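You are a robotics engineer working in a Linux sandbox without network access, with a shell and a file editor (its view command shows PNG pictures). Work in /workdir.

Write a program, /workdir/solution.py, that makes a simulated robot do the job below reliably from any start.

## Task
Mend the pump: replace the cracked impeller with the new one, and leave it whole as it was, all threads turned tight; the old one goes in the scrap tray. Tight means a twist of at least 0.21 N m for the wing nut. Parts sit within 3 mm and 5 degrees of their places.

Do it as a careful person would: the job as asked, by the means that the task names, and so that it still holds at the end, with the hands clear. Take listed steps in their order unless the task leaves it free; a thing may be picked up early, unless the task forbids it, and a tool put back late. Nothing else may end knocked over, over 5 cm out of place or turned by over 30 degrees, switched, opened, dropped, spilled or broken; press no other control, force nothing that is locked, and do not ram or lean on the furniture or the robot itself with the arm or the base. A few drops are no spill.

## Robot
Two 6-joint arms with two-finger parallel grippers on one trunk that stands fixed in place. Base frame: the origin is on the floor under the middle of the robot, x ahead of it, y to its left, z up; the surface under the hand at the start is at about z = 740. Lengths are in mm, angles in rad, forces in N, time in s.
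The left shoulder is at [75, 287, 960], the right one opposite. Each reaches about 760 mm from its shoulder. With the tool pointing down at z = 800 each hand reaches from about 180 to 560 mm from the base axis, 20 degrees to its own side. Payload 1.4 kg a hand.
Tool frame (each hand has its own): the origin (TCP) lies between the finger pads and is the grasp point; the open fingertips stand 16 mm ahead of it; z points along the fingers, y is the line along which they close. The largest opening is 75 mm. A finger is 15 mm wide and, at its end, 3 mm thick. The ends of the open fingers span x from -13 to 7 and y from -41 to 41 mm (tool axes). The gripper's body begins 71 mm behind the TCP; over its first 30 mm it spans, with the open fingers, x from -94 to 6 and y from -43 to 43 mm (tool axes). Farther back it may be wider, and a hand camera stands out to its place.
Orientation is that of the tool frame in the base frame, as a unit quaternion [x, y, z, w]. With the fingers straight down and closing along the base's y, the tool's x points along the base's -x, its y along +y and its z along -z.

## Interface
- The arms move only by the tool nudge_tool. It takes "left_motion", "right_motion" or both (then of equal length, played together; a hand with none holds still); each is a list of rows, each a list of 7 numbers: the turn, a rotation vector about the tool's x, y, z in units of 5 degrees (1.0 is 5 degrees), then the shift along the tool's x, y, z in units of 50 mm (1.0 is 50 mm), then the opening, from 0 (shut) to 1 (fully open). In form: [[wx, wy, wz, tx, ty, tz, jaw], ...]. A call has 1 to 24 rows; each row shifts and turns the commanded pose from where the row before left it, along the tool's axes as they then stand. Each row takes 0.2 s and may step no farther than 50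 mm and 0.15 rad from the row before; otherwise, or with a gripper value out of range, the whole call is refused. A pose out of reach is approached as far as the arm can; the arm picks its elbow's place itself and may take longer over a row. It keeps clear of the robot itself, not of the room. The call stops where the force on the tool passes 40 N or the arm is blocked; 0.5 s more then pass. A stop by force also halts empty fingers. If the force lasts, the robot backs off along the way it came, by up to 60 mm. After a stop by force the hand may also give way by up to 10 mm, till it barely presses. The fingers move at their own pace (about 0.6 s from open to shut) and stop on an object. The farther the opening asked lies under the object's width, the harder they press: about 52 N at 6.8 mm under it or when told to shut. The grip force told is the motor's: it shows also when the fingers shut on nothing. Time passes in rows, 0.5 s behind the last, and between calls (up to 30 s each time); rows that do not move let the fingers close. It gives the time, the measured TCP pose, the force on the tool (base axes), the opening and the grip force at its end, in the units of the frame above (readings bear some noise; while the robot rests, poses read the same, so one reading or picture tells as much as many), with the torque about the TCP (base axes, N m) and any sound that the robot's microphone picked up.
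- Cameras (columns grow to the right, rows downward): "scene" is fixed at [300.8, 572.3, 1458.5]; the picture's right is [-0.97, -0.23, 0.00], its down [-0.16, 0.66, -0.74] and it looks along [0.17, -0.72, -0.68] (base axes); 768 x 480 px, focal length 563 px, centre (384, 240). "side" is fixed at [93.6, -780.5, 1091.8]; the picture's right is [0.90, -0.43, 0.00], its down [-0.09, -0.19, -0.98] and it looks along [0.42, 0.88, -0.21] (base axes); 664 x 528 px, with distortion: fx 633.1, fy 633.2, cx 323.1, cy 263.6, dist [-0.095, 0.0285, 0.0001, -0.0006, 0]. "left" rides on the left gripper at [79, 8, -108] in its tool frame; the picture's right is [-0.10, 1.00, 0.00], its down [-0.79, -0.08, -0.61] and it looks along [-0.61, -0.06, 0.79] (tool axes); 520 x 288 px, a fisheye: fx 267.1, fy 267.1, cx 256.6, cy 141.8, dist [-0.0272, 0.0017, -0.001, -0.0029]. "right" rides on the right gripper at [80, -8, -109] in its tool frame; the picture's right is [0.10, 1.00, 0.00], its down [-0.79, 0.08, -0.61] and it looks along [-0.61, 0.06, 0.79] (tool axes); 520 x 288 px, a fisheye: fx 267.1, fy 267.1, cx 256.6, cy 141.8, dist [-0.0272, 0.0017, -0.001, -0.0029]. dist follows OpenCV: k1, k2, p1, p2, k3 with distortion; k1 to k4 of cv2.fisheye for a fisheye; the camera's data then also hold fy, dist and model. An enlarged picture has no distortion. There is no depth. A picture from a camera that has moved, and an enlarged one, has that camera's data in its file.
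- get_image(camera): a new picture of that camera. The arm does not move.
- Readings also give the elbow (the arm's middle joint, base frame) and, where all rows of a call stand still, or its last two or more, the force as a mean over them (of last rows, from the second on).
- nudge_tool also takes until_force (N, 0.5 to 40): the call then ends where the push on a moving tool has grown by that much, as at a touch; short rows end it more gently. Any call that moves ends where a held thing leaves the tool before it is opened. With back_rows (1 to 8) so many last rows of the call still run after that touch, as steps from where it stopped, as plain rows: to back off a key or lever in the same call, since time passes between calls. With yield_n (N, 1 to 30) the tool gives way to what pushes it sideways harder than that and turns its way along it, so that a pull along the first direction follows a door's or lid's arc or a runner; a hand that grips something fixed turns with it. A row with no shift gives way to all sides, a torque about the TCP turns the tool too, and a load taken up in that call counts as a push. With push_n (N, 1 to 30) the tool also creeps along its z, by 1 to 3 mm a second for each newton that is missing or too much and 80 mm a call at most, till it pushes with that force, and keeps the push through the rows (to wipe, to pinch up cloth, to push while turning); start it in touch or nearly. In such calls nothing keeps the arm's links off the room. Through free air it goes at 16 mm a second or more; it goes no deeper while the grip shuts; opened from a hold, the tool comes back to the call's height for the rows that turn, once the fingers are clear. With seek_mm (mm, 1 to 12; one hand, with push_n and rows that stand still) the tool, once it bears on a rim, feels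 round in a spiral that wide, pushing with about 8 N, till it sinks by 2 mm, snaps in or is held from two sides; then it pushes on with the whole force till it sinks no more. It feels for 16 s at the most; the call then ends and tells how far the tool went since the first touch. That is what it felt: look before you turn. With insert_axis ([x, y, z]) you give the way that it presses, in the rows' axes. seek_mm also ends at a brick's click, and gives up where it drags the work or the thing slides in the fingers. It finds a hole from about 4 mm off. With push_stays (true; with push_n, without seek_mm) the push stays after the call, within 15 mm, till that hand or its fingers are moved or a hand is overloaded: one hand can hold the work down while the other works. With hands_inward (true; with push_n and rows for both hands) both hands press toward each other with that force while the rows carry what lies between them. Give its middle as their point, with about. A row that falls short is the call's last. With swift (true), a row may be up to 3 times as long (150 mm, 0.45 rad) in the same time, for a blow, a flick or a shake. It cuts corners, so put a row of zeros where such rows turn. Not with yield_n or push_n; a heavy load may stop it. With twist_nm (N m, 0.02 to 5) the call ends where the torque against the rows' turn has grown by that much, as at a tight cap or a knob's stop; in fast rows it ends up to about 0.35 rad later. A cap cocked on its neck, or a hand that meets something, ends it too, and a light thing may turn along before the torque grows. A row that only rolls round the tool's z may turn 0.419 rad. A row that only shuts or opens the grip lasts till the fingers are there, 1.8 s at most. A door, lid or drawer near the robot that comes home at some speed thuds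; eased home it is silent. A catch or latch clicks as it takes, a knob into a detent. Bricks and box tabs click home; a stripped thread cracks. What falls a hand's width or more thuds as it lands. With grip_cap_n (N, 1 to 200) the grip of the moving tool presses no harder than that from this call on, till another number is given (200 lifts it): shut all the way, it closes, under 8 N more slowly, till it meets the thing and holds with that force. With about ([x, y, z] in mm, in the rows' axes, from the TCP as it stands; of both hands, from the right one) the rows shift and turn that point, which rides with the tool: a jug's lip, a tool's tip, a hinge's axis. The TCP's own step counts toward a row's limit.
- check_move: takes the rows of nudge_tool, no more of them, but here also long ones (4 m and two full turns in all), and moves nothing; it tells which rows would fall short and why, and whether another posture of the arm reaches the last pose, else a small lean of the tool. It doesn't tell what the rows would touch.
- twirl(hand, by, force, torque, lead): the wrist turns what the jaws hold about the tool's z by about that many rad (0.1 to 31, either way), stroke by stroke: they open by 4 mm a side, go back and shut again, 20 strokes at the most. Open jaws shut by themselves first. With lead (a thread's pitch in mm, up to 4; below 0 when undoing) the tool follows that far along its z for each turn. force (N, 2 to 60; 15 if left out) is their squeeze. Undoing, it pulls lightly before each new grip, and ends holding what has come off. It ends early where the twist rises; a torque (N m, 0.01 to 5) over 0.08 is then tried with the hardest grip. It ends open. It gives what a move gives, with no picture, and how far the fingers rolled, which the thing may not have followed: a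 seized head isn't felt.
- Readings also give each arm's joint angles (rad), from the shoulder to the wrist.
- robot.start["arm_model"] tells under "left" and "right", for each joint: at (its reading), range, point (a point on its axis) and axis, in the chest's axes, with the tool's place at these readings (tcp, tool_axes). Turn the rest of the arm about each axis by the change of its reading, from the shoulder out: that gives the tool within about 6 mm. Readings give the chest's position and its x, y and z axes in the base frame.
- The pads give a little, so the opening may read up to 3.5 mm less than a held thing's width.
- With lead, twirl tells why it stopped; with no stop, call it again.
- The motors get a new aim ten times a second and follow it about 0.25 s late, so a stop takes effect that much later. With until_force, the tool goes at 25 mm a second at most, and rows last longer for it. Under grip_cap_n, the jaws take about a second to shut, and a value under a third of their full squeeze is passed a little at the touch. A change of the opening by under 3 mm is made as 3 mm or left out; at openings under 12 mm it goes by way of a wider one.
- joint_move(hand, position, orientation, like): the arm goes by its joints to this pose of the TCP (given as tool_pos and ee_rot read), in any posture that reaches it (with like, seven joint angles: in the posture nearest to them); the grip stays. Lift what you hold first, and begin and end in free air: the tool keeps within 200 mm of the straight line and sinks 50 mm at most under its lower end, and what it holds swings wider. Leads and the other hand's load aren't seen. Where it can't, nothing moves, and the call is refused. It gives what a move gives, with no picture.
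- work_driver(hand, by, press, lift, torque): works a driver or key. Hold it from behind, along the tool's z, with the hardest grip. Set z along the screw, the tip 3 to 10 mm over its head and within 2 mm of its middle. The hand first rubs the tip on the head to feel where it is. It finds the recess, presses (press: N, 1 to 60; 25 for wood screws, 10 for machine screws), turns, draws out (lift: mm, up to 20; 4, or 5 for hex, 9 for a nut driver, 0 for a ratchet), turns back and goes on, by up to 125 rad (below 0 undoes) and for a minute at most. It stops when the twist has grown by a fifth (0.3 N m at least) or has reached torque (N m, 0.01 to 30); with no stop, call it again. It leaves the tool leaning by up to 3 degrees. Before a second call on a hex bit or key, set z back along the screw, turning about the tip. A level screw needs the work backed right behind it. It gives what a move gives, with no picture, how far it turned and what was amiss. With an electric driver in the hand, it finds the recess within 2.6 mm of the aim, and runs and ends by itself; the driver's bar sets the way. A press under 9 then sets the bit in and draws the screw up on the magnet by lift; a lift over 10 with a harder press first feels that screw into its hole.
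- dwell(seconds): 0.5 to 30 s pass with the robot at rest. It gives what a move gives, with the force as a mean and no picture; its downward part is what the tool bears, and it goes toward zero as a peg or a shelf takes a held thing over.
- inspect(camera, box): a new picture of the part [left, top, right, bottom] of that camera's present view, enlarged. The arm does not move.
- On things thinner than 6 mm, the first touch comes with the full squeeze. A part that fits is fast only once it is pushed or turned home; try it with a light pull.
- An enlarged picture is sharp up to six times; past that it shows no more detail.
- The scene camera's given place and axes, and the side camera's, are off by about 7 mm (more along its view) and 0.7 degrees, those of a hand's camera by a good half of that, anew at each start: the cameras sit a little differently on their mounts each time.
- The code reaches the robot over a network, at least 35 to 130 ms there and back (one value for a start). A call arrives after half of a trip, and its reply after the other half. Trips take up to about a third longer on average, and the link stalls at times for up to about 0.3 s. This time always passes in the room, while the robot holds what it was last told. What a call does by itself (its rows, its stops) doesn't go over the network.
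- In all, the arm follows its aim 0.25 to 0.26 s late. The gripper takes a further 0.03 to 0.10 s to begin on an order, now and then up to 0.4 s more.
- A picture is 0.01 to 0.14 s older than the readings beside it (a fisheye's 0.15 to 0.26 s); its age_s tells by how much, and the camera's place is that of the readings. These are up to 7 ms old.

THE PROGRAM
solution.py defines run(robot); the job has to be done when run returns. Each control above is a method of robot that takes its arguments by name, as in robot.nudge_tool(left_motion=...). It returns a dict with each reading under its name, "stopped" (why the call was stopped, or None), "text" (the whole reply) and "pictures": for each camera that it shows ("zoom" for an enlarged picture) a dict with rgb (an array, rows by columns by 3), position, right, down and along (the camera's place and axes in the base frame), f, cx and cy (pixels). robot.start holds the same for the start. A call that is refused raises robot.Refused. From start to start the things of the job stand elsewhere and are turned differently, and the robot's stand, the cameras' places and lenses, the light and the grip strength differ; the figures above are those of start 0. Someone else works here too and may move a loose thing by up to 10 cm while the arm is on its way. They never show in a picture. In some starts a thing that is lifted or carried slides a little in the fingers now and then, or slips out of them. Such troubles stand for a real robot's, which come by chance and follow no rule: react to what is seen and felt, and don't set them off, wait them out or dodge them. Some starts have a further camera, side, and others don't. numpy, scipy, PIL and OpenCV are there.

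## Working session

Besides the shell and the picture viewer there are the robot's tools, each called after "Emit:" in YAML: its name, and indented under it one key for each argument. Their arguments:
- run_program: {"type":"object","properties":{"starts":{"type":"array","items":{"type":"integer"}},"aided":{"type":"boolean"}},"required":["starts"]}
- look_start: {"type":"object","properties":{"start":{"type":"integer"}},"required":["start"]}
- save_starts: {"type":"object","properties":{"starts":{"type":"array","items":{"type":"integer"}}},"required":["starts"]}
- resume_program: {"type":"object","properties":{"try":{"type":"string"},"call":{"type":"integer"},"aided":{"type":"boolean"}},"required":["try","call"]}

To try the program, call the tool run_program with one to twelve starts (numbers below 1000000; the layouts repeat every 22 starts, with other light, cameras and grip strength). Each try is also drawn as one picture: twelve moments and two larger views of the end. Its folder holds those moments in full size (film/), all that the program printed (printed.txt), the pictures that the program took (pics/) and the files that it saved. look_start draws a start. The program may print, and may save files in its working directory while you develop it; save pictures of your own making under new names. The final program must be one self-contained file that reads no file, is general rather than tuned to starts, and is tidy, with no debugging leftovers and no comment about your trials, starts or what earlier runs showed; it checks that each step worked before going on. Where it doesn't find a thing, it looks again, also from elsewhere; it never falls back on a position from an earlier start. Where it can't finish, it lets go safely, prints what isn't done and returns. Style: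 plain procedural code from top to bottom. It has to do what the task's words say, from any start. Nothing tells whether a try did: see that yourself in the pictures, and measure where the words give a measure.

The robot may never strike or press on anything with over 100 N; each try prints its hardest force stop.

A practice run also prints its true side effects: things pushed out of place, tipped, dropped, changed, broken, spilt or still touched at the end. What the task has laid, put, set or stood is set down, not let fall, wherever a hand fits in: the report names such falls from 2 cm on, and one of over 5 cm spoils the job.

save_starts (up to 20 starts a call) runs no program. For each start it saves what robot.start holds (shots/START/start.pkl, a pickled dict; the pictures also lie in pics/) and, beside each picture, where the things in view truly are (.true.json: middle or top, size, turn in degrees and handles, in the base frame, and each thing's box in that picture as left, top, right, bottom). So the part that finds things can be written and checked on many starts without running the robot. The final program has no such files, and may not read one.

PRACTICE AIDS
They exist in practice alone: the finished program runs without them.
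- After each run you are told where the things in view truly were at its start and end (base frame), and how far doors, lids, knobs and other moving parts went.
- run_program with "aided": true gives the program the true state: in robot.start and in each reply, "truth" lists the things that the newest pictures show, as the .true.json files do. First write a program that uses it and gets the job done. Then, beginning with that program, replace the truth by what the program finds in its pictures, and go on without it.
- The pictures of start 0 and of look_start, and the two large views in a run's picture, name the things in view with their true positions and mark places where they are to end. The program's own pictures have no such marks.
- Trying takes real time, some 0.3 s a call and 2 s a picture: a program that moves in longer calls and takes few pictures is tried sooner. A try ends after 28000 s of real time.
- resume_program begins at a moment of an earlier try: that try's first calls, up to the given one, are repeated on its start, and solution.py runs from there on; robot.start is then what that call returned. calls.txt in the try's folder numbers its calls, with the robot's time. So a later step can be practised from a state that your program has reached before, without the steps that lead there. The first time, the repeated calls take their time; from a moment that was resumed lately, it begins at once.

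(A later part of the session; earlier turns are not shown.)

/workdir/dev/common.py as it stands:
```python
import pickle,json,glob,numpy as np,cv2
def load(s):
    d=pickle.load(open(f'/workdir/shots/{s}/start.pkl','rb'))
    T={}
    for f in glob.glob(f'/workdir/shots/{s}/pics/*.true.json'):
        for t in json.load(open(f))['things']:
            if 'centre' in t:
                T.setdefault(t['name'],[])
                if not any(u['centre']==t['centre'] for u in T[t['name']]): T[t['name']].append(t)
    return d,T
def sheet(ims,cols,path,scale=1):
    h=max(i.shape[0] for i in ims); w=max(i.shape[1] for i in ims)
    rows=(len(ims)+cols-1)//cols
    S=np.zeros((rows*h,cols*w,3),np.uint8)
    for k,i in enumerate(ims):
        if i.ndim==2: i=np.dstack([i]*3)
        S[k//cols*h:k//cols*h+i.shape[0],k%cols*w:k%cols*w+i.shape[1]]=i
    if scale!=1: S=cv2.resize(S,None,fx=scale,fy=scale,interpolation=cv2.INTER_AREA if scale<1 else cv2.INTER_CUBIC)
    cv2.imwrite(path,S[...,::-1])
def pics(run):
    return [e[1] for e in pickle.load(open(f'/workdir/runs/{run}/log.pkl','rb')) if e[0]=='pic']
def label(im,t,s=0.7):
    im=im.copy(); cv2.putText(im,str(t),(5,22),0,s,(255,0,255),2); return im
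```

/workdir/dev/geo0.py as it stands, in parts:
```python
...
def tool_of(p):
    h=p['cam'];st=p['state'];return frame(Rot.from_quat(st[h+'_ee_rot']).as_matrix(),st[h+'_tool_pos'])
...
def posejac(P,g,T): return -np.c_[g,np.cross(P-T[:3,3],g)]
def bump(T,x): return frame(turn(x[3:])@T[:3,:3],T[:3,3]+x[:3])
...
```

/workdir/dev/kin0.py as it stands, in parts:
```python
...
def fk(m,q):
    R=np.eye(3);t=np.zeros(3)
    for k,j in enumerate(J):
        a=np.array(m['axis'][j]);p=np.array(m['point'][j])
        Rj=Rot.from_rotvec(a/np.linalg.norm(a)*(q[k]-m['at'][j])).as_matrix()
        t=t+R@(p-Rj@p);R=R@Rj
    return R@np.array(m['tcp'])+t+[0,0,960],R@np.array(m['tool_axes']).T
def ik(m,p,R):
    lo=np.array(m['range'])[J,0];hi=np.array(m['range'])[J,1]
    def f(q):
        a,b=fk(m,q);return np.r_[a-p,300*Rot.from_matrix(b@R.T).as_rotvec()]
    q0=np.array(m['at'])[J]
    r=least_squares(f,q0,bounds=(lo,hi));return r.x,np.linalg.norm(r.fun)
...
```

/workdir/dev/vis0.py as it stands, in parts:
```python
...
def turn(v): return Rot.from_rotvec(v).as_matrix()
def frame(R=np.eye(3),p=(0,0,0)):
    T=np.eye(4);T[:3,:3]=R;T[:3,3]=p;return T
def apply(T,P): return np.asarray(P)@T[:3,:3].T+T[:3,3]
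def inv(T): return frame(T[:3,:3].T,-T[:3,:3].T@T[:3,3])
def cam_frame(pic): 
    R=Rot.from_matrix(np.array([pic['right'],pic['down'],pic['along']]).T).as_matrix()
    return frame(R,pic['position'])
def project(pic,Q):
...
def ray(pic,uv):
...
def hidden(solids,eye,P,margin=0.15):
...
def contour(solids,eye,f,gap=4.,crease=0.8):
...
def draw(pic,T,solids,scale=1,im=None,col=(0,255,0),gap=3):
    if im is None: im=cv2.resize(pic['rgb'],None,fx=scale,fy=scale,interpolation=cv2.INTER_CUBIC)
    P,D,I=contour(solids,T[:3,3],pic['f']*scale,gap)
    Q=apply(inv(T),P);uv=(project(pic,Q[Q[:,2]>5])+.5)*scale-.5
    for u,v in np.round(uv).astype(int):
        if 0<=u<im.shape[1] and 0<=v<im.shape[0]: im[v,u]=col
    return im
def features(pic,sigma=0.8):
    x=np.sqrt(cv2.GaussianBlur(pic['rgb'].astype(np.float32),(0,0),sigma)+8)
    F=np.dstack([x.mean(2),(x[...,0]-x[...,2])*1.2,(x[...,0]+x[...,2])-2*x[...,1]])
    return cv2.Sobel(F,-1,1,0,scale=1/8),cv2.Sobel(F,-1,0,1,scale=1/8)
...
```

View /workdir/v/a.png

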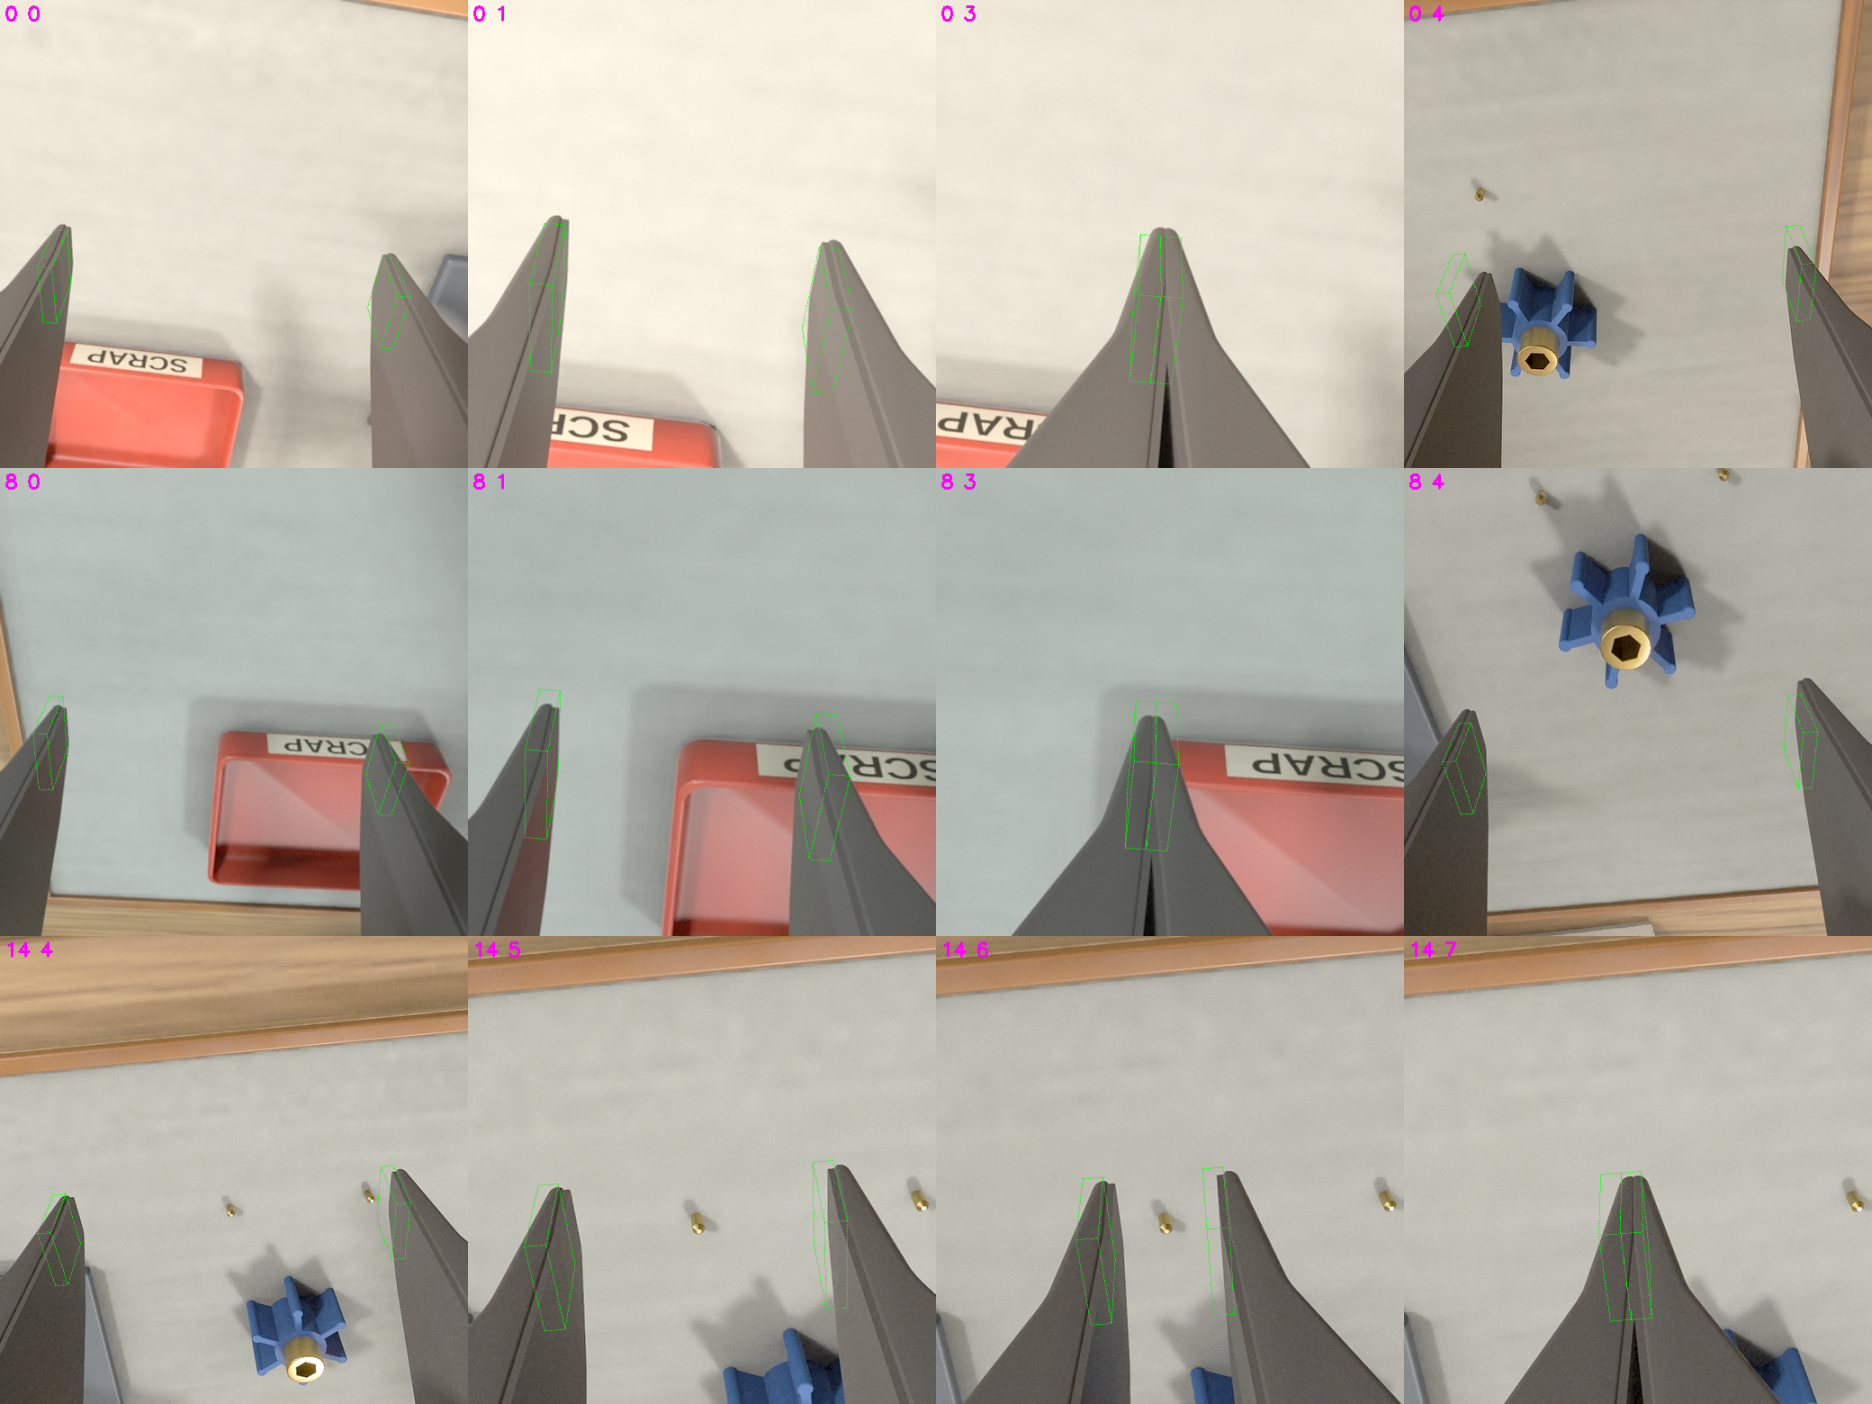

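```bash
cd /workdir/dev; cat > t5.py <<'E'
from common import *; from geo0 import *
import vis0
np.set_printoptions(precision=2,suppress=True,linewidth=200)
par=dict(x0=6.5,xe=-8,t0=2.2,z1=-10,t1=7.5,t2=22,xb1=-24,xb2=-45,xt=6.,tt=1.2,x1=6.5,x2=6.5,y1=0.,y2=0.)
def fmodel(p,gap,light=False):
    globals().update(p);g=gap/2
    solid=(lambda n,V,**k:dict(V=np.vstack(V))) if light else vis0.solid
    S=[]
    for s in(-1,1):
        A=[[xt,0,16],[xt,tt,16],[xe,0,16],[xe,tt,16],[x0,t0,14],[x0,0,14]];B=[[x1,y1,z1],[x1,t1,z1],[xb1,y1,z1],[xb1,2,z1]];C=[[x2,y2,-35],[x2,t2,-35],[xb2,y2,-35],[xb2,4,-35]]
        S+=[solid('f',[(np.array(A+B)+[0,g,0])*[1,s,1]]),solid('f',[(np.array(B+C)+[0,g,0])*[1,s,1]])]
    return S
def fmeasure(p,G,T,S,reach):
    P,D,I=contour(S,T[:3,3],p['f'],4);Q=apply(inv(T),P);uv=project(p,Q)
    d=project(p,Q+.1*D@T[:3,:3])-uv;d/=np.linalg.norm(d,axis=1)[:,None];nr=d[:,::-1]*[1,-1]
    side=[hidden(S,T[:3,3],T[:3,3]+400*ray(p,uv+k*nr)@T[:3,:3].T,0) for k in(-1.5,1.5)]
    ok=(side[0]!=side[1])&(P[:,2]>-33)&(uv>4).all(1)&(uv<515).all(1)
    nr=nr*np.where(side[0],1,-1)[:,None]
    P,I,Q,uv,nr=P[ok],I[ok],Q[ok],uv[ok],nr[ok]
    s=np.arange(-reach,reach+.01,.5,dtype=np.float32);X=(uv[:,0,None]+nr[:,0,None]*s).astype(np.float32);Y=(uv[:,1,None]+nr[:,1,None]*s).astype(np.float32)
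    m=cv2.remap(G[0][...,0].copy(),X,Y,cv2.INTER_CUBIC)*nr[:,0,None]+cv2.remap(G[1][...,0].copy(),X,Y,cv2.INTER_CUBIC)*nr[:,1,None]
    j=m[:,1:-1].argmax(1);i=np.arange(len(j));l,c,r=m[i,j],m[i,j+1],m[i,j+2]
    off=s[j+1]+.5*np.clip(.5*(l-r)/np.minimum(l-2*c+r,-1e-6),-.5,.5)
    g=np.stack([((project(p,Q+.01*e)-uv)*nr).sum(1)/.01 for e in np.eye(3)],1)@T[:3,:3].T
    return P,g,off,np.clip(c/.3,0,1),I
cams=[]
for s in (0,22,1,2,3,4,5,6,8,14):
    P=pics(f'006_start{s}');cams+=[P[:3],P[4:7]]
M0=[inv(tool_of(c[0]))@cam_frame(c[0]) for c in cams];Ts=list(M0);Gs=[[features(p,1.) for p in c] for c in cams];keys=list(par);n=len(keys)
for it,reach in enumerate((40,30,20,12,10,8,6,5,4,4,3,3,3,3)):
    data=[]
    for c,T,G in zip(cams,Ts,Gs):
        Js=[];Jp=[];o=[];w=[]
        for p,Gi in zip(c,G):
            gap=p['state'][p['cam']+'_finger_gap'];S=fmodel(par,gap);L0=np.vstack([s['V'] for s in S])
            dV=np.array([(np.vstack([s['V'] for s in fmodel({**par,k:par[k]+.01},gap,True)])-L0)/.01 for k in keys]);offs=np.cumsum([0]+[len(s['V']) for s in S])
            P,g,off,ww,I=fmeasure(p,Gi,T,S,reach);ia=offs[I[:,0].astype(int)]+I[:,1].astype(int);ib=offs[I[:,0].astype(int)]+I[:,2].astype(int);t=I[:,3,None]
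            Js.append(np.einsum('knj,nj->nk',dV[:,ia]*(1-t)+dV[:,ib]*t,g));Jp.append(posejac(P,g,T));o.append(off);w.append(ww)
        data.append((np.vstack(Js),np.vstack(Jp),np.concatenate(o),np.concatenate(w)))
    xs=np.zeros(n);xp=np.zeros((len(cams),6));cur=np.array([np.r_[T[:3,3]-M[:3,3],Rot.from_matrix(T[:3,:3]@M[:3,:3].T).as_rotvec()] for T,M in zip(Ts,M0)]);Pr=np.diag([2.5**-2]*3+[.005**-2]*3)*5
    for k in range(5):
        A=np.eye(n)*(20 if it>2 else 1e6);b=np.zeros(n);keep=[]
        for i,(Js,Jp,o,w) in enumerate(data):
            W=w/(1+((o-Js@xs-Jp@xp[i])/max(reach*.6*.75**k,.7))**2)**2
            App=np.linalg.inv(Jp.T@(Jp*W[:,None])+Pr);Aps=Jp.T@(Js*W[:,None]);bp=Jp.T@(W*o)-Pr@cur[i]
            A+=Js.T@(Js*W[:,None])-Aps.T@App@Aps;b+=Js.T@(W*o)-Aps.T@App@bp;keep.append((App,Aps,bp))
        xs=np.linalg.solve(A,b)
        for i,(App,Aps,bp) in enumerate(keep): xp[i]=App@(bp-Aps@xs)
    for j,k in enumerate(keys): par[k]+=xs[j]
    Ts=[bump(T,x) for T,x in zip(Ts,xp)]
print(np.mean([(w*(abs(o)<.7)).mean() for _,_,o,w in data]),np.abs(xs).max())
print({k:round(float(v),2) for k,v in par.items()});cur[:,3:]*=57.3;print(cur[:6],cur.mean(0),cur.std(0))
ims=[]
for i in(0,19):
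    for p in cams[i][:2]: ims.append(draw(p,Ts[i],fmodel(par,p['state'][p['cam']+'_finger_gap']),1.8,gap=3)[380:])
sheet(ims,2,'../v/a.png');pickle.dump(Ts,open('mounts.pkl','wb'))
E
python3 t5.py
```

```text
0.7814247707537062 0.08050335342842334
{'x0': 4.81, 'xe': -6.43, 't0': 3.37, 'z1': -10.94, 't1': 7.71, 't2': 17.54, 'xb1': -29.44, 'xb2': -42.91, 'xt': 4.95, 'tt': 2.95, 'x1': 4.99, 'x2': 5.28, 'y1': 0.25, 'y2': 2.16}
[[-2.68 -0.91 -1.99 -0.14  0.21 -0.12]
 [ 8.02 -2.18 -6.96  0.16  0.07 -0.02]
 [-5.47 -2.6   5.26  0.28 -0.2  -0.11]
 [ 1.03  1.15 -1.07  0.31 -0.26  0.15]
 [ 0.17  0.09 -2.02  0.16  0.16 -0.28]
 [ 0.18 -1.23  1.25 -0.13  0.4  -0.02]] [ 0.5  -0.68  0.31  0.03  0.02 -0.09] [3.66 1.58 2.94 0.21 0.22 0.17]
```

View /workdir/v/a.png

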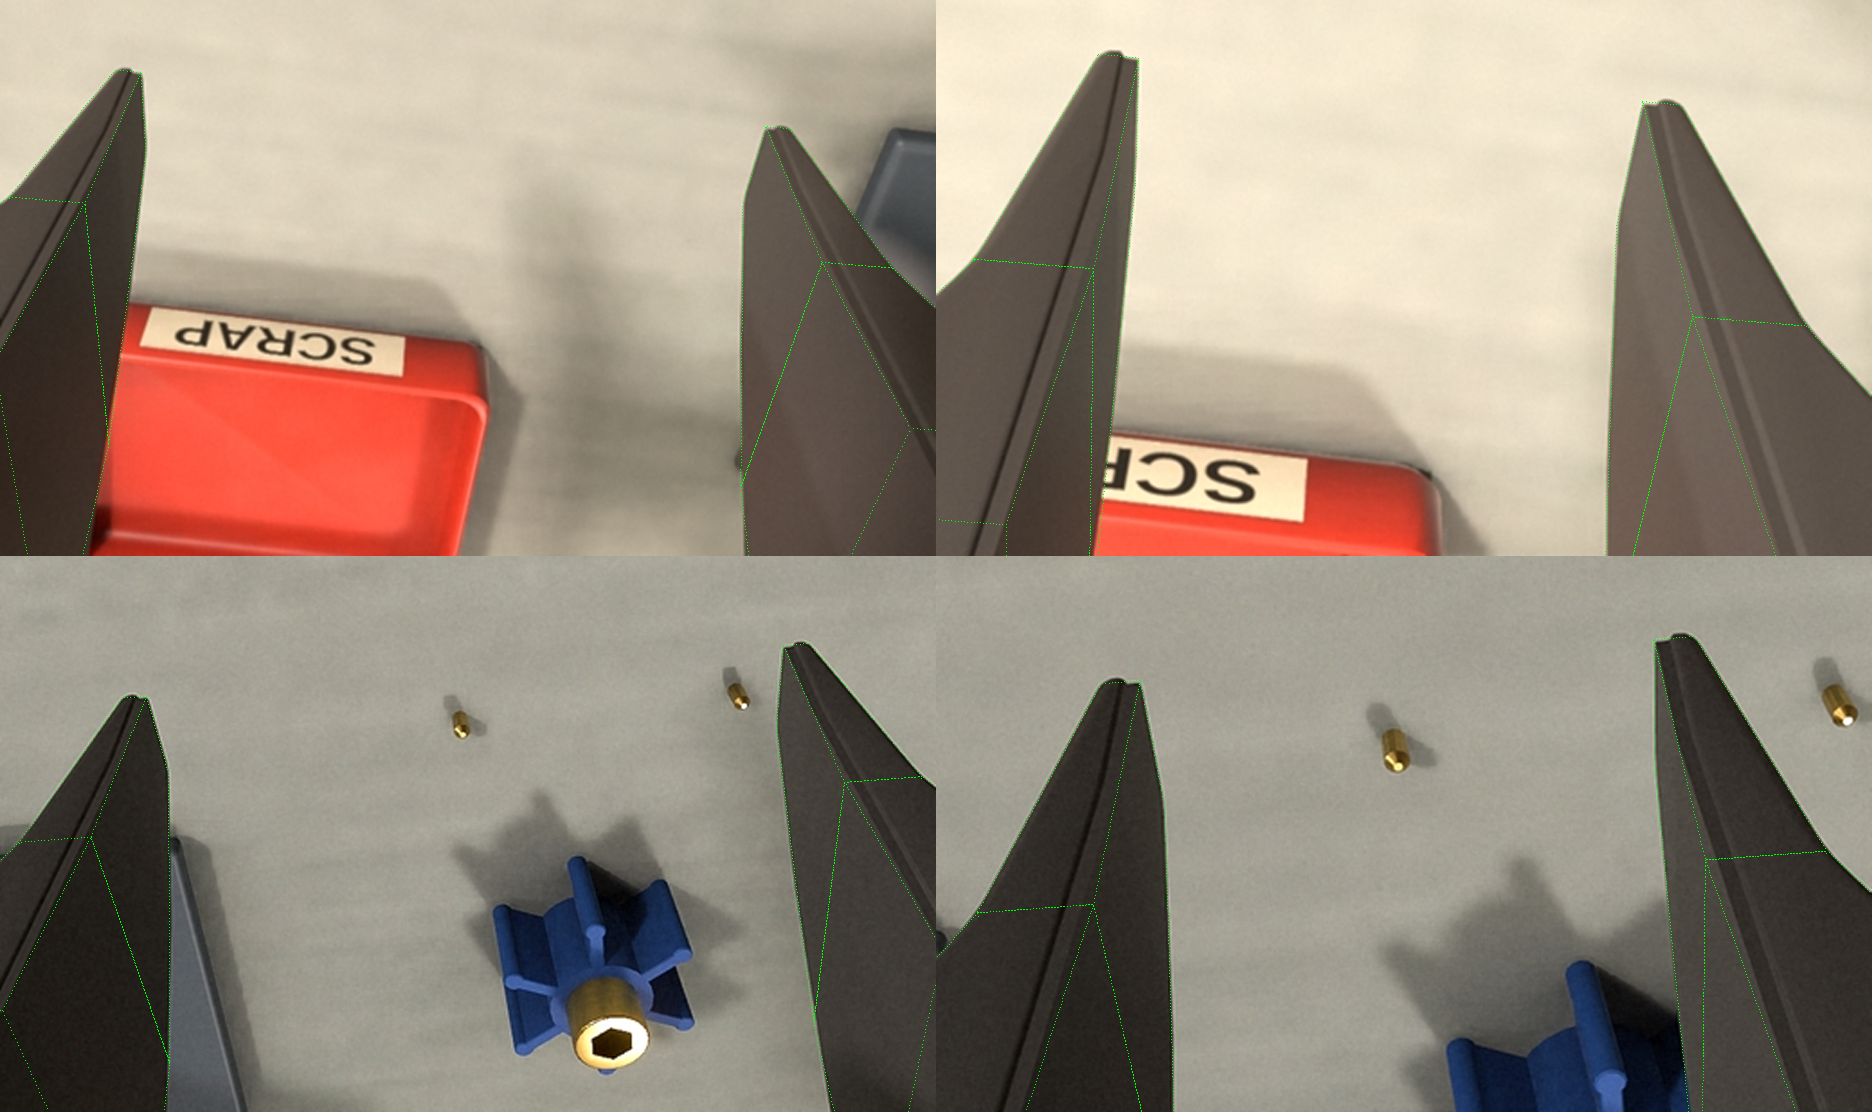

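```bash
cd /workdir/dev; cat > t6.py <<'E'
from common import *; from geo0 import *
from kin0 import J as JI
np.set_printoptions(precision=2,suppress=True,linewidth=200)
views=pickle.load(open('views.pkl','rb'));par,cal,Ts=pickle.load(open('shape.pkl','rb'));Ms=pickle.load(open('mounts.pkl','rb'))
def screws(m,q):
    R=np.eye(3);t=np.zeros(3);out=[]
    for k,j in enumerate(JI):
        a=np.array(m['axis'][j]);p=np.array(m['point'][j]);out.append((R@a,R@p+t+[0,0,960]))
        Rj=turn(a/np.linalg.norm(a)*(q[k]-m['at'][j]));t=t+R@(p-Rj@p);R=R@Rj
    return out
for run,s,mi in(('005_start0',0,0),('005_start22',22,2)):
  for h,k in(('right',0),('left',1)):
    m=load(s)[0]['arm_model'][h];rowsJ=[];Y=[];info=[]
    for v,T in zip(views,Ts):
        p=v[2][0]
        if v[0]!=run or p['cam']!=h: continue
        tool=tool_of(p);true=frame(p=[455,-50,0])@T@inv(Ms[mi+k]);q=np.array(p['state'][h+'_joint angles'])[JI]
        y=np.r_[true[:3,3]-tool[:3,3],Rot.from_matrix(true[:3,:3]@tool[:3,:3].T).as_rotvec()*57.3];Y.append(y)
        Jq=np.array([np.r_[np.cross(a,tool[:3,3]-c)/57.3,a] for a,c in screws(m,q)]).T
        Jb=np.array([np.r_[e,0,0,0] for e in np.eye(3)]+[np.r_[np.cross(e,tool[:3,3]-[455,-50,850])/57.3,e] for e in np.eye(3)]).T
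        Jt=np.array([np.r_[e,0,0,0] for e in tool[:3,:3].T]+[np.r_[0,0,0,e] for e in tool[:3,:3].T]).T
        rowsJ.append(np.c_[Jq,Jb,Jt]);info.append((v[1],q,inv(tool)@cam_frame(p)))
    Y=np.array(Y);A=np.array(rowsJ);W=np.array([1,1,1,4,4,4.])
    print(run,h)
    for name,pr in(('joints',[3]*6+[1e-3]*12),('base+tool',[1e-3]*6+[10]*3+[3]*3+[2]*3+[.3]*3),('all',[2]*6+[10]*3+[3]*3+[2]*3+[.3]*3)):
        B=(A*W[None,:,None]).reshape(-1,18);x=np.linalg.solve(B.T@B+np.diag(np.array(pr,float)**-2),B.T@(Y*W).ravel());r=Y-A@x
        print(' ',name,x,'rms',np.sqrt((r**2).mean(0)))
    if s==0 and h=='right':
        for i,y,e in zip(info,Y,r): print(i[0],i[1],y,e,i[2][:3,3])
E
python3 t6.py
```

```text
005_start0 right
  joints [ 0.21  0.79 -1.45  2.1   1.34 -2.27  0.    0.    0.   -0.    0.    0.    0.    0.   -0.    0.    0.   -0.  ] rms [1.93 2.41 1.06 0.3  0.25 0.27]
  base+tool [-0.    0.    0.    0.    0.   -0.   -0.01 -2.82 -2.2  -1.46  0.53  0.56  2.05 -1.98 -1.92  0.36  0.38 -1.69] rms [1.57 2.   1.69 0.34 0.43 0.28]
  all [ 0.11  0.5   1.59  0.38  1.1  -1.66  8.26  4.58 11.42  0.26 -1.09  0.65  1.54 -0.46 -0.93  0.11  0.2  -0.02] rms [0.66 0.9  0.77 0.19 0.22 0.26]
0 [0.51 0.46 1.32 1.36 1.57 0.5 ] [ 0.4  -4.85  1.9  -1.87  0.41  2.42] [ 0.99  0.07  0.67  0.13 -0.31 -0.03] [  80.17   -7.8  -109.15]
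4 [0.54 0.89 0.73 1.5  1.57 0.53] [ 0.68 -3.91  1.6  -2.06  0.32  2.17] [ 0.49 -0.33 -0.38  0.01 -0.33 -0.26] [  80.34   -7.5  -109.47]
6 [0.59 0.59 1.28 1.04 1.6  0.07] [-0.2  -5.94 -0.82 -2.66  0.56  1.81] [-0.27 -0.44 -1.1  -0.13  0.25 -0.32] [  81.32   -7.61 -109.55]
8 [ 0.46  0.59  1.37  0.9   1.56 -0.07] [-1.37 -4.02  0.72 -2.48  0.59  2.01] [-0.85  0.49  0.48 -0.1   0.05 -0.03] [  80.46   -7.51 -109.4 ]
10 [ 0.45  0.61  1.36  0.97  1.38 -0.75] [ 0.45 -2.64  0.67 -2.53  0.04  2.22] [-0.65  1.77  0.18 -0.38 -0.17  0.08] [  80.5    -7.4  -109.06]
12 [ 0.45  0.69  1.22  1.22  1.31 -1.56] [ 3.51 -2.86  1.83 -1.63 -0.01  2.42] [ 0.82  0.    0.78  0.12 -0.09  0.05] [  80.17   -7.33 -109.36]
14 [0.45 0.64 1.34 0.97 1.72 0.69] [-2.01 -3.39  0.63 -2.1   1.07  2.31] [ 0.04  0.05 -0.01  0.13  0.1   0.14] [  80.39   -8.06 -109.41]
16 [0.45 0.67 1.25 1.19 1.83 1.5 ] [-2.01 -1.26  2.31 -1.71  1.3   2.46] [-0.01  0.16  1.47  0.22  0.1   0.14] [  80.44   -8.23 -109.45]
18 [ 0.46  0.93  0.83  1.38  1.59 -0.05] [ 2.04 -4.45  2.96 -1.94  0.63  2.22] [ 0.95 -0.8  -0.16  0.07 -0.15 -0.23] [  80.43   -7.63 -109.27]
20 [ 0.55  0.74  1.2   1.23  1.57 -1.46] [ 3.4  -4.96  2.16 -1.72  0.51  2.32] [-0.08 -1.62 -0.51  0.33  0.23 -0.17] [  79.71   -6.8  -108.84]
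22 [0.36 0.72 1.21 1.22 1.55 1.39] [-3.45 -0.27  1.3  -1.56  1.06  2.78] [-0.97  0.53  0.4  -0.06  0.06  0.33] [  80.39   -7.82 -109.36]
24 [0.55 0.73 1.17 0.98 1.6  0.04] [ 0.36 -6.15 -0.52 -2.61  0.52  1.85] [ 0.47 -1.28 -0.97 -0.1   0.14 -0.23] [  80.64   -7.71 -109.39]
26 [0.68 0.71 1.24 0.76 1.62 0.12] [ 0.04 -6.44 -2.29 -3.01  0.26  1.59] [ 0.07 -0.59 -1.02 -0.17  0.3  -0.2 ] [  80.54   -7.55 -109.54]
28 [ 0.62  0.76  1.09  0.98  1.23 -0.89] [ 1.76 -3.71 -1.61 -2.5  -0.42  1.93] [-0.57  0.81 -0.32 -0.21  0.1   0.03] [  79.64   -7.4  -109.58]
30 [0.67 0.29 1.88 0.49 1.63 0.13] [-0.86 -8.24 -2.   -2.75  0.14  2.07] [-0.49 -0.66  0.33  0.14  0.19  0.38] [  80.71   -7.2  -109.33]
32 [ 0.34  0.28  2.    0.5   1.29 -0.66] [-0.94 -5.59  0.08 -2.46  0.39  1.7 ] [-0.22 -0.76  1.44 -0.33  0.12 -0.14] [  80.31   -7.4  -109.52]
34 [ 0.28  0.45  2.    0.43  1.55 -0.06] [-1.72 -4.56 -0.04 -1.74  0.66  2.75] [ 1.14 -0.31 -1.04  0.27 -0.33  0.67] [  81.01   -7.21 -108.94]
36 [0.07 0.65 1.44 0.79 1.59 0.07] [-3.19  1.99  0.   -1.58  1.56  2.2 ] [-1.06  1.71 -0.68 -0.07  0.07  0.12] [  81.26   -7.86 -109.19]
38 [0.89 0.74 1.3  0.83 1.61 0.1 ] [ 2.2  -7.74 -0.33 -2.75 -1.09  1.72] [ 0.3   1.22  0.55  0.11 -0.48 -0.35] [  80.38   -7.34 -109.51]
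005_start0 left
  joints [ 0.15  0.2  -0.48  1.22  1.32 -0.23  0.    0.   -0.    0.   -0.   -0.    0.    0.   -0.    0.    0.   -0.  ] rms [1.14 1.83 0.81 0.42 0.27 0.32]
  base+tool [-0.    0.    0.    0.    0.    0.    0.07  4.11 -3.24  1.31 -0.16 -0.27  1.92 -0.2  -1.09 -0.05  0.37 -0.07] rms [1.17 1.94 1.85 0.47 0.26 0.26]
  all [-0.03  0.33  0.67  1.09  0.81  0.51  5.15 -3.11  5.64  0.08 -1.38 -0.83  1.71  0.41 -1.11  0.13  0.05 -0.01] rms [1.11 0.79 0.91 0.24 0.26 0.28]
005_start22 right
  joints [ 0.31  0.84 -1.42  1.95  1.54 -2.15  0.    0.    0.   -0.    0.    0.    0.    0.   -0.    0.    0.   -0.  ] rms [1.97 2.22 1.03 0.24 0.26 0.27]
  base+tool [-0.    0.    0.    0.    0.   -0.   -0.05 -2.62 -2.36 -1.66  0.54  0.5   1.76 -2.02 -1.39  0.37  0.17 -1.7 ] rms [1.67 1.92 1.64 0.35 0.39 0.23]
  all [ 0.12  0.45  1.64  0.21  1.08 -1.67  7.76  4.41 11.11 -0.01 -0.96  0.58  1.32 -0.51 -0.3   0.12  0.   -0.03] rms [0.77 0.82 0.76 0.19 0.23 0.24]
005_start22 left
  joints [ 0.13  0.31 -0.52  1.08  1.37 -0.25  0.    0.   -0.    0.   -0.   -0.    0.    0.   -0.    0.   -0.   -0.  ] rms [0.9  2.01 0.99 0.33 0.38 0.34]
  base+tool [-0.    0.    0.    0.    0.    0.   -0.03  3.91 -4.19  1.43 -0.16 -0.43  1.7   0.22 -1.09 -0.04  0.23 -0.24] rms [0.66 1.9  1.59 0.35 0.19 0.31]
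  all [-0.06 -0.25  0.68  0.86  0.49  0.65  3.71 -1.51 -0.86  0.75 -0.86 -0.96  1.58  0.81 -0.94  0.08 -0.   -0.03] rms [0.84 1.19 0.8  0.22 0.26 0.31]
```

```bash
cd /workdir/dev; cat > t7.py <<'E'
from common import *; from geo0 import *
from kin0 import J as JI, fk, ik
import sys
np.set_printoptions(precision=2,suppress=True,linewidth=200)
def screws(m,q):
    R=np.eye(3);t=np.zeros(3);out=[]
    for k,j in enumerate(JI):
        a=np.array(m['axis'][j]);p=np.array(m['point'][j]);out.append((R@a,R@p+t+[0,0,960]))
        Rj=turn(a/np.linalg.norm(a)*(q[k]-m['at'][j]));t=t+R@(p-Rj@p);R=R@Rj
    return out
for run,s in(('005_start0',0),('005_start22',22)):
    d=load(s)[0];L=pickle.load(open(f'../runs/{run}/log.pkl','rb'));h='right';m=d['arm_model'][h]
    q0=np.array(m['at'])[JI];p,R=fk(m,q0);X=[];Y=[]
    for e in L:
        if e[0]!='move' or e[1]!=h: continue
        for r in e[2]: p=p+R@np.array(r[3:6])*50;R=R@turn(np.radians(np.array(r[:3])*5))
        st=e[4];pm=np.array(st[h+'_tool_pos']);q=ik(m,pm,Rot.from_quat(st[h+'_ee_rot']).as_matrix())[0];qc,err=ik(m,p,R)
        tau=-np.array([np.cross(a,pm-c)/1000@st[h+'_contact_force']+a@st[h+'_wrist_torque'] for a,c in screws(m,q)])
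        if s==0: print('dq',np.round(np.degrees(q-q0)),'lag mrad',np.round(1000*(qc-q),1),'tau',tau,round(err,1))
        q0=q;X.append(qc-q);Y.append(tau)
    X=np.array(X);Y=np.array(Y);print('kp',(X*Y).sum(0)/(X*X).sum(0),'mean abs lag',abs(X).mean(0)*1000)
E
python3 t7.py
```

```text
dq [  4.  21. -16.  -5.   0.   4.] lag mrad [  2.   15.5 -14.   -4.    6.6   4. ] tau [-0.25 -0.62 -1.55 -1.13  0.03  0.1 ] 0.0
dq [  2.  24. -34.   8.   0.   1.] lag mrad [ 1.3 -3.1 22.4 -8.9  8.5  7.3] tau [ 0.08 -1.39 -2.55 -2.37 -0.19  0.31] 0.0
dq [  3. -17.  32. -27.   2. -26.] lag mrad [  3.5 -22.9  11.8  -8.7   0.4  -4.5] tau [ 0.07  0.71  2.39  1.98  0.02 -0.09] 0.0
dq [-7. -0.  5. -8. -2. -8.] lag mrad [ -7.8   0.7  10.7  -8.3 -14.3  -5.6] tau [-0.06  0.59  1.08  0.69  0.01 -0.08] 0.0
dq [ -1.   2.  -1.   4. -10. -39.] lag mrad [ -4.5  15.5 -13.3   7.4  -8.   -5.7] tau [-0.38 -0.13 -1.09 -0.99  0.11 -0.17] 0.0
dq [  0.   5.  -8.  14.  -4. -46.] lag mrad [-3.7 11.1 -5.9  3.6 -9.7 -2.4] tau [ 0.06 -0.12 -0.97 -0.94 -0.01 -0.19] 0.0
dq [  0.  -3.   7. -14.  24. 129.] lag mrad [-2.  -1.7 -5.3  2.9  6.   3.8] tau [ 0.38 -0.95 -1.87 -1.27 -0.11  0.22] 0.0
dq [ 0.  2. -5. 12.  6. 46.] lag mrad [ -0.1  15.9 -14.1  11.8   7.    6.1] tau [ 0.28 -1.13 -2.38 -1.76 -0.09  0.37] 0.0
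dq [  0.  15. -24.  11. -14. -89.] lag mrad [  2.6  16.7 -15.    8.8 -11.4  -7.3] tau [ 0.35 -1.19 -2.45 -2.22 -0.07 -0.03] 0.0
dq [  6. -11.  21.  -9.  -1. -81.] lag mrad [  1.7 -19.8  12.6 -12.8  -6.7  -5.3] tau [-0.16  1.03  2.67  2.14 -0.12  0.35] 0.0
dq [-11.  -1.   0.  -1.  -1. 163.] lag mrad [ -2.7 -15.8   6.1 -10.    6.5   9.4] tau [-0.28 -0.23 -0.05  0.09  0.04  0.06] 0.0
dq [ 11.   1.  -2. -13.   3. -77.] lag mrad [  7.8  -7.5   2.8 -12.   -3.9  -1. ] tau [ 0.24 -0.35 -0.21 -0.01 -0.09 -0.05] 0.0
dq [  7.  -1.   4. -13.   1.   4.] lag mrad [  4.2 -18.4  11.8 -14.7  11.1  13.8] tau [-0.04 -0.22 -0.04  0.07  0.04  0.03] 0.0
dq [ -3.   3.  -9.  13. -22. -58.] lag mrad [ -5.4  24.8 -26.9  17.7  -8.5  -1.2] tau [-0.76 -1.25 -2.59 -2.09  0.22 -0.35] 0.0
dq [  3. -27.  45. -28.  23.  59.] lag mrad [  2.5  -9.2   5.9 -11.8   7.7   7.9] tau [ 0.47  0.4   1.46  0.99 -0.18  0.14] 0.0
dq [ 0. -1. -1.  2.  0.  0.] lag mrad [  2.1  -8.6 -19.8  10.3   6.4   7.2] tau [ 0.04 -0.59 -0.03  0.32 -0.01  0.01] 0.0
dq [-19.  -3.   1.  10. -19. -45.] lag mrad [  1.2  -6.5 -13.    8.   -6.1  -2.4] tau [-0.81 -0.56 -0.91 -0.41  0.31 -0.11] 0.0
dq [  0.   4.   7. -12.  -0.  -1.] lag mrad [ 0.2 15.1  6.2 -8.4 -4.7 -5. ] tau [ 0.01  0.44  0.28 -0.04  0.   -0.05] 0.0
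dq [ 0. -3. -6. 10.  0. -0.] lag mrad [ -0.7  -4.7 -13.8   8.6  -4.9  -4.6] tau [ 0.18 -0.67 -0.65 -0.14 -0.18  0.04] 0.0
dq [-3.  1. -7.  9. 14. 33.] lag mrad [ -4.3  17.7 -10.2   2.1   9.1  10.3] tau [-0.06 -0.09 -0.27 -0.18  0.07  0.04] 0.0
dq [ -1.  11.  13. -23.   1.   1.] lag mrad [  0.3  21.6   0.8 -10.1   7.9  10.7] tau [-0.37  0.31  0.92  0.53  0.17 -0.04] 0.0
dq [  0.  -9. -12.  22.  -0.   0.] lag mrad [ -0.   -6.  -18.4   6.5   8.8   7.9] tau [-0.2  -1.04 -0.92 -0.08  0.12  0.04] 0.0
dq [-12.  16. -29.  10.   2.   7.] lag mrad [ -6.   17.8 -15.2  10.2   6.9  12.8] tau [-0.34 -1.05 -2.56 -1.95  0.13  0.02] 0.0
dq [ -0.   4.   8. -11.   0.   1.] lag mrad [ -6.8  17.6  10.8 -14.4   7.2   4.1] tau [-0.15  0.62  1.5   1.03  0.07  0.04] 0.0
dq [-0. -0. -7. 10.  0.  0.] lag mrad [ -4.5 -21.2  -7.9   4.5   6.3   4.2] tau [-0.31 -1.03 -0.82 -0.14  0.16 -0.02] 0.0
dq [ 47.   2. -10.   5.   2.   2.] lag mrad [ -0.2  24.1 -23.6  10.1   4.7  -6. ] tau [-0.13 -1.27 -2.34 -1.72  0.09 -0.02] 0.0
dq [  0.   4.   9. -12.  -1.  -1.] lag mrad [-0.9 24.1 -8.7  0.4 -4.4 -3.4] tau [ 0.49  1.16  0.93  0.25 -0.23  0.05] 0.0
dq [ -0.  -0. -19.  20.   0.  -0.] lag mrad [  0.    6.9 -23.   17.4  -5.3  -1.5] tau [ 0.47 -1.16 -2.39 -2.01 -0.19  0.04] 0.0
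dq [-57. -43.  46.  12.  -2. -12.] lag mrad [ -6.4  -1.2 -21.8  11.4   0.8   0.7] tau [ 0.31 -0.5  -0.49  0.19 -0.21  0.06] 0.0
kp [ 25.36 -10.46  72.3  -75.86   1.48   7.87] mean abs lag [ 2.95 13.5  12.81  9.16  6.89  5.73]
kp [ 15.81  -3.38  74.91 -53.98   2.48   7.72] mean abs lag [ 4.08 14.09  9.95  8.78  6.64  6.02]
```

```bash
cd /workdir/dev; cat > k1.py <<'E'
import numpy as np, cv2, pickle, sys
from scipy.spatial.transform import Rotation as Rot
np.set_printoptions(precision=1,suppress=True,linewidth=200)
JOINTS=[0,1,3,4,5,6]
def turn(v): return Rot.from_rotvec(v).as_matrix()
def rotvec(R): return Rot.from_matrix(R).as_rotvec()
def frame(R=np.eye(3),p=(0,0,0)):
    T=np.eye(4);T[:3,:3]=R;T[:3,3]=p;return T
def inv(T): return frame(T[:3,:3].T,-T[:3,:3].T@T[:3,3])
def ori(yaw,lean=0): return turn([0,0,np.radians(yaw)])@turn([0,-np.radians(lean),0])@np.diag([-1.,1,-1])
def forward(m,q):
    R=np.eye(3);t=np.array([0,0,960.]);ax=[];pt=[]
    for k,j in enumerate(JOINTS):
        a=np.array(m['axis'][j]);a/=np.linalg.norm(a);p=np.array(m['point'][j]);ax.append(R@a);pt.append(R@p+t)
        Rj=turn(a*(q[k]-m['at'][j]));t=t+R@(p-Rj@p);R=R@Rj
    T=frame(R@Rot.from_matrix(np.array(m['tool_axes']).T).as_matrix(),R@m['tcp']+t)
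    return T,np.r_[np.cross(ax,T[:3,3]-pt).T,np.array(ax).T]
def inverse(m,T,q):
    for i in range(30):
        F,J=forward(m,q);e=np.r_[T[:3,3]-F[:3,3],rotvec(T[:3,:3]@F[:3,:3].T)]
        d=np.linalg.solve(J,e);q=q+d*min(1,.3/abs(d).max())
        if abs(d).max()<1e-6:break
    return q
def torows(Ts,jaw):
    return [[*map(float,np.degrees(rotvec(D[:3,:3]))/5),*map(float,D[:3,3]/50),jaw] for D in (inv(a)@b for a,b in zip(Ts,Ts[1:]))]
E
cat > e3.py <<'E'
def run(robot):
    h='right';m=robot.start['arm_model'][h];out=open('log.txt','w')
    q0=np.array(m['at'])[JOINTS];A={'q':q0}
    def play(qs,**k):
        r=robot.nudge_tool(right_motion=torows([forward(m,q)[0] for q in [A['q']]+list(qs)],1),**k);A['q']=qs[-1];return rep(r)
    def rep(r):
        q=np.array(r[h+'_joint angles'])[JOINTS];print(r['time'],'cmd',1000*(A['q']-qb),'q',1000*(q-qb),'lag',1000*(A['q']-q),r[h+'_contact_force'],r[h+'_wrist_torque'],r['stopped'] or '',file=out);return q
    qb=inverse(m,frame(ori(25,15),[440,-190,900]),q0)
    play(np.linspace(q0,qb,11)[1:])
    D=np.array([2,6,6,4,3,3])/1000
    for s in [1]*7+[-1]*10+[1]*8:
        play([A['q']+s*D*[1,1,-1,1,1,1]])
    print('jointmove',file=out)
    for k in range(2):
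        T=forward(m,qb+k*.1)[0];r=robot.joint_move(hand=h,position=T[:3,3].tolist(),orientation=Rot.from_matrix(T[:3,:3]).as_quat().tolist());A['q']=qb+k*.1;rep(r)
        for s in (1,-1,1): play(np.linspace(A['q'],A['q']+s*8*D,4)[1:])
    print('touch',file=out)
    q1=inverse(m,frame(ori(25,15),[380,-200,800]),qb);play(np.linspace(A['q'],q1,8)[1:]);qb=q1
    for kw in ({'until_force':4},{'until_force':8},{'push_n':5}):
        print(kw,file=out)
        T=forward(m,A['q'])[0];Ts=[frame(p=[0,0,-5*i*('push_n' not in kw)])@T for i in range(15)]
        r=robot.nudge_tool(right_motion=torows(Ts,1),**kw);q=rep(r);print(r[h+'_tool_pos'],[l for l in r['text'].split('\n') if not l.startswith(('left','right','chest','time'))],file=out)
        A['q']=q;play([q]*3)
        play(np.linspace(q,q1,6)[1:])
        for s in (1,-1,1,-1): play(np.linspace(A['q'],A['q']+s*8*D*[1,-1,-1,1,1,1],4)[1:])
E
cat k1.py e3.py > ../solution.py
```

```text
(no output)
```

Emit:
run_program:
  starts: [0]

```text
start 0: the program ran to its end; ended at 65 s after 56 calls; force stops 0; side effects: none; picture: runs/007_start0/film.png
truly, at the start (base frame, mm): new impeller middle [436.0, 197.0, 774.0], turned -101.0 degrees; pump cover middle [455.0, -50.0, 843.0], turned -90.0 degrees; wing nut middle [455.0, 8.0, 846.0], turned -90.0 degrees; wing nut middle [455.0, -108.0, 846.0], turned -90.0 degrees; scrap tray top [525.0, -280.0, 756.0], turned -90.0 degrees; pump body middle [455.0, -50.0, 801.0], turned -90.0 degrees; pump work board middle [455.0, -50.0, 750.0], turned -90.0 degrees; scrap tray middle [525.0, -280.0, 764.0], turned -90.0 degrees
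truly, at the end (base frame, mm): new impeller middle [436.0, 197.0, 774.0], turned -101.0 degrees; pump cover middle [455.0, -50.0, 843.0], turned -90.0 degrees; wing nut middle [455.0, 8.0, 846.0], turned -90.0 degrees; wing nut middle [455.0, -108.0, 846.0], turned -90.0 degrees; scrap tray top [525.0, -280.0, 756.0], turned -90.0 degrees; scrap tray middle [525.0, -280.0, 764.0], turned -90.0 degrees; pump body middle [455.0, -50.0, 801.0], turned -90.0 degrees; pump work board middle [455.0, -50.0, 750.0], turned -90.0 degrees; lamp work board middle [450.0, -50.0, 516.0], turned -90.0 degrees; pump leaflet middle [779.0, -47.0, 873.0], turned -90.0 degrees
```

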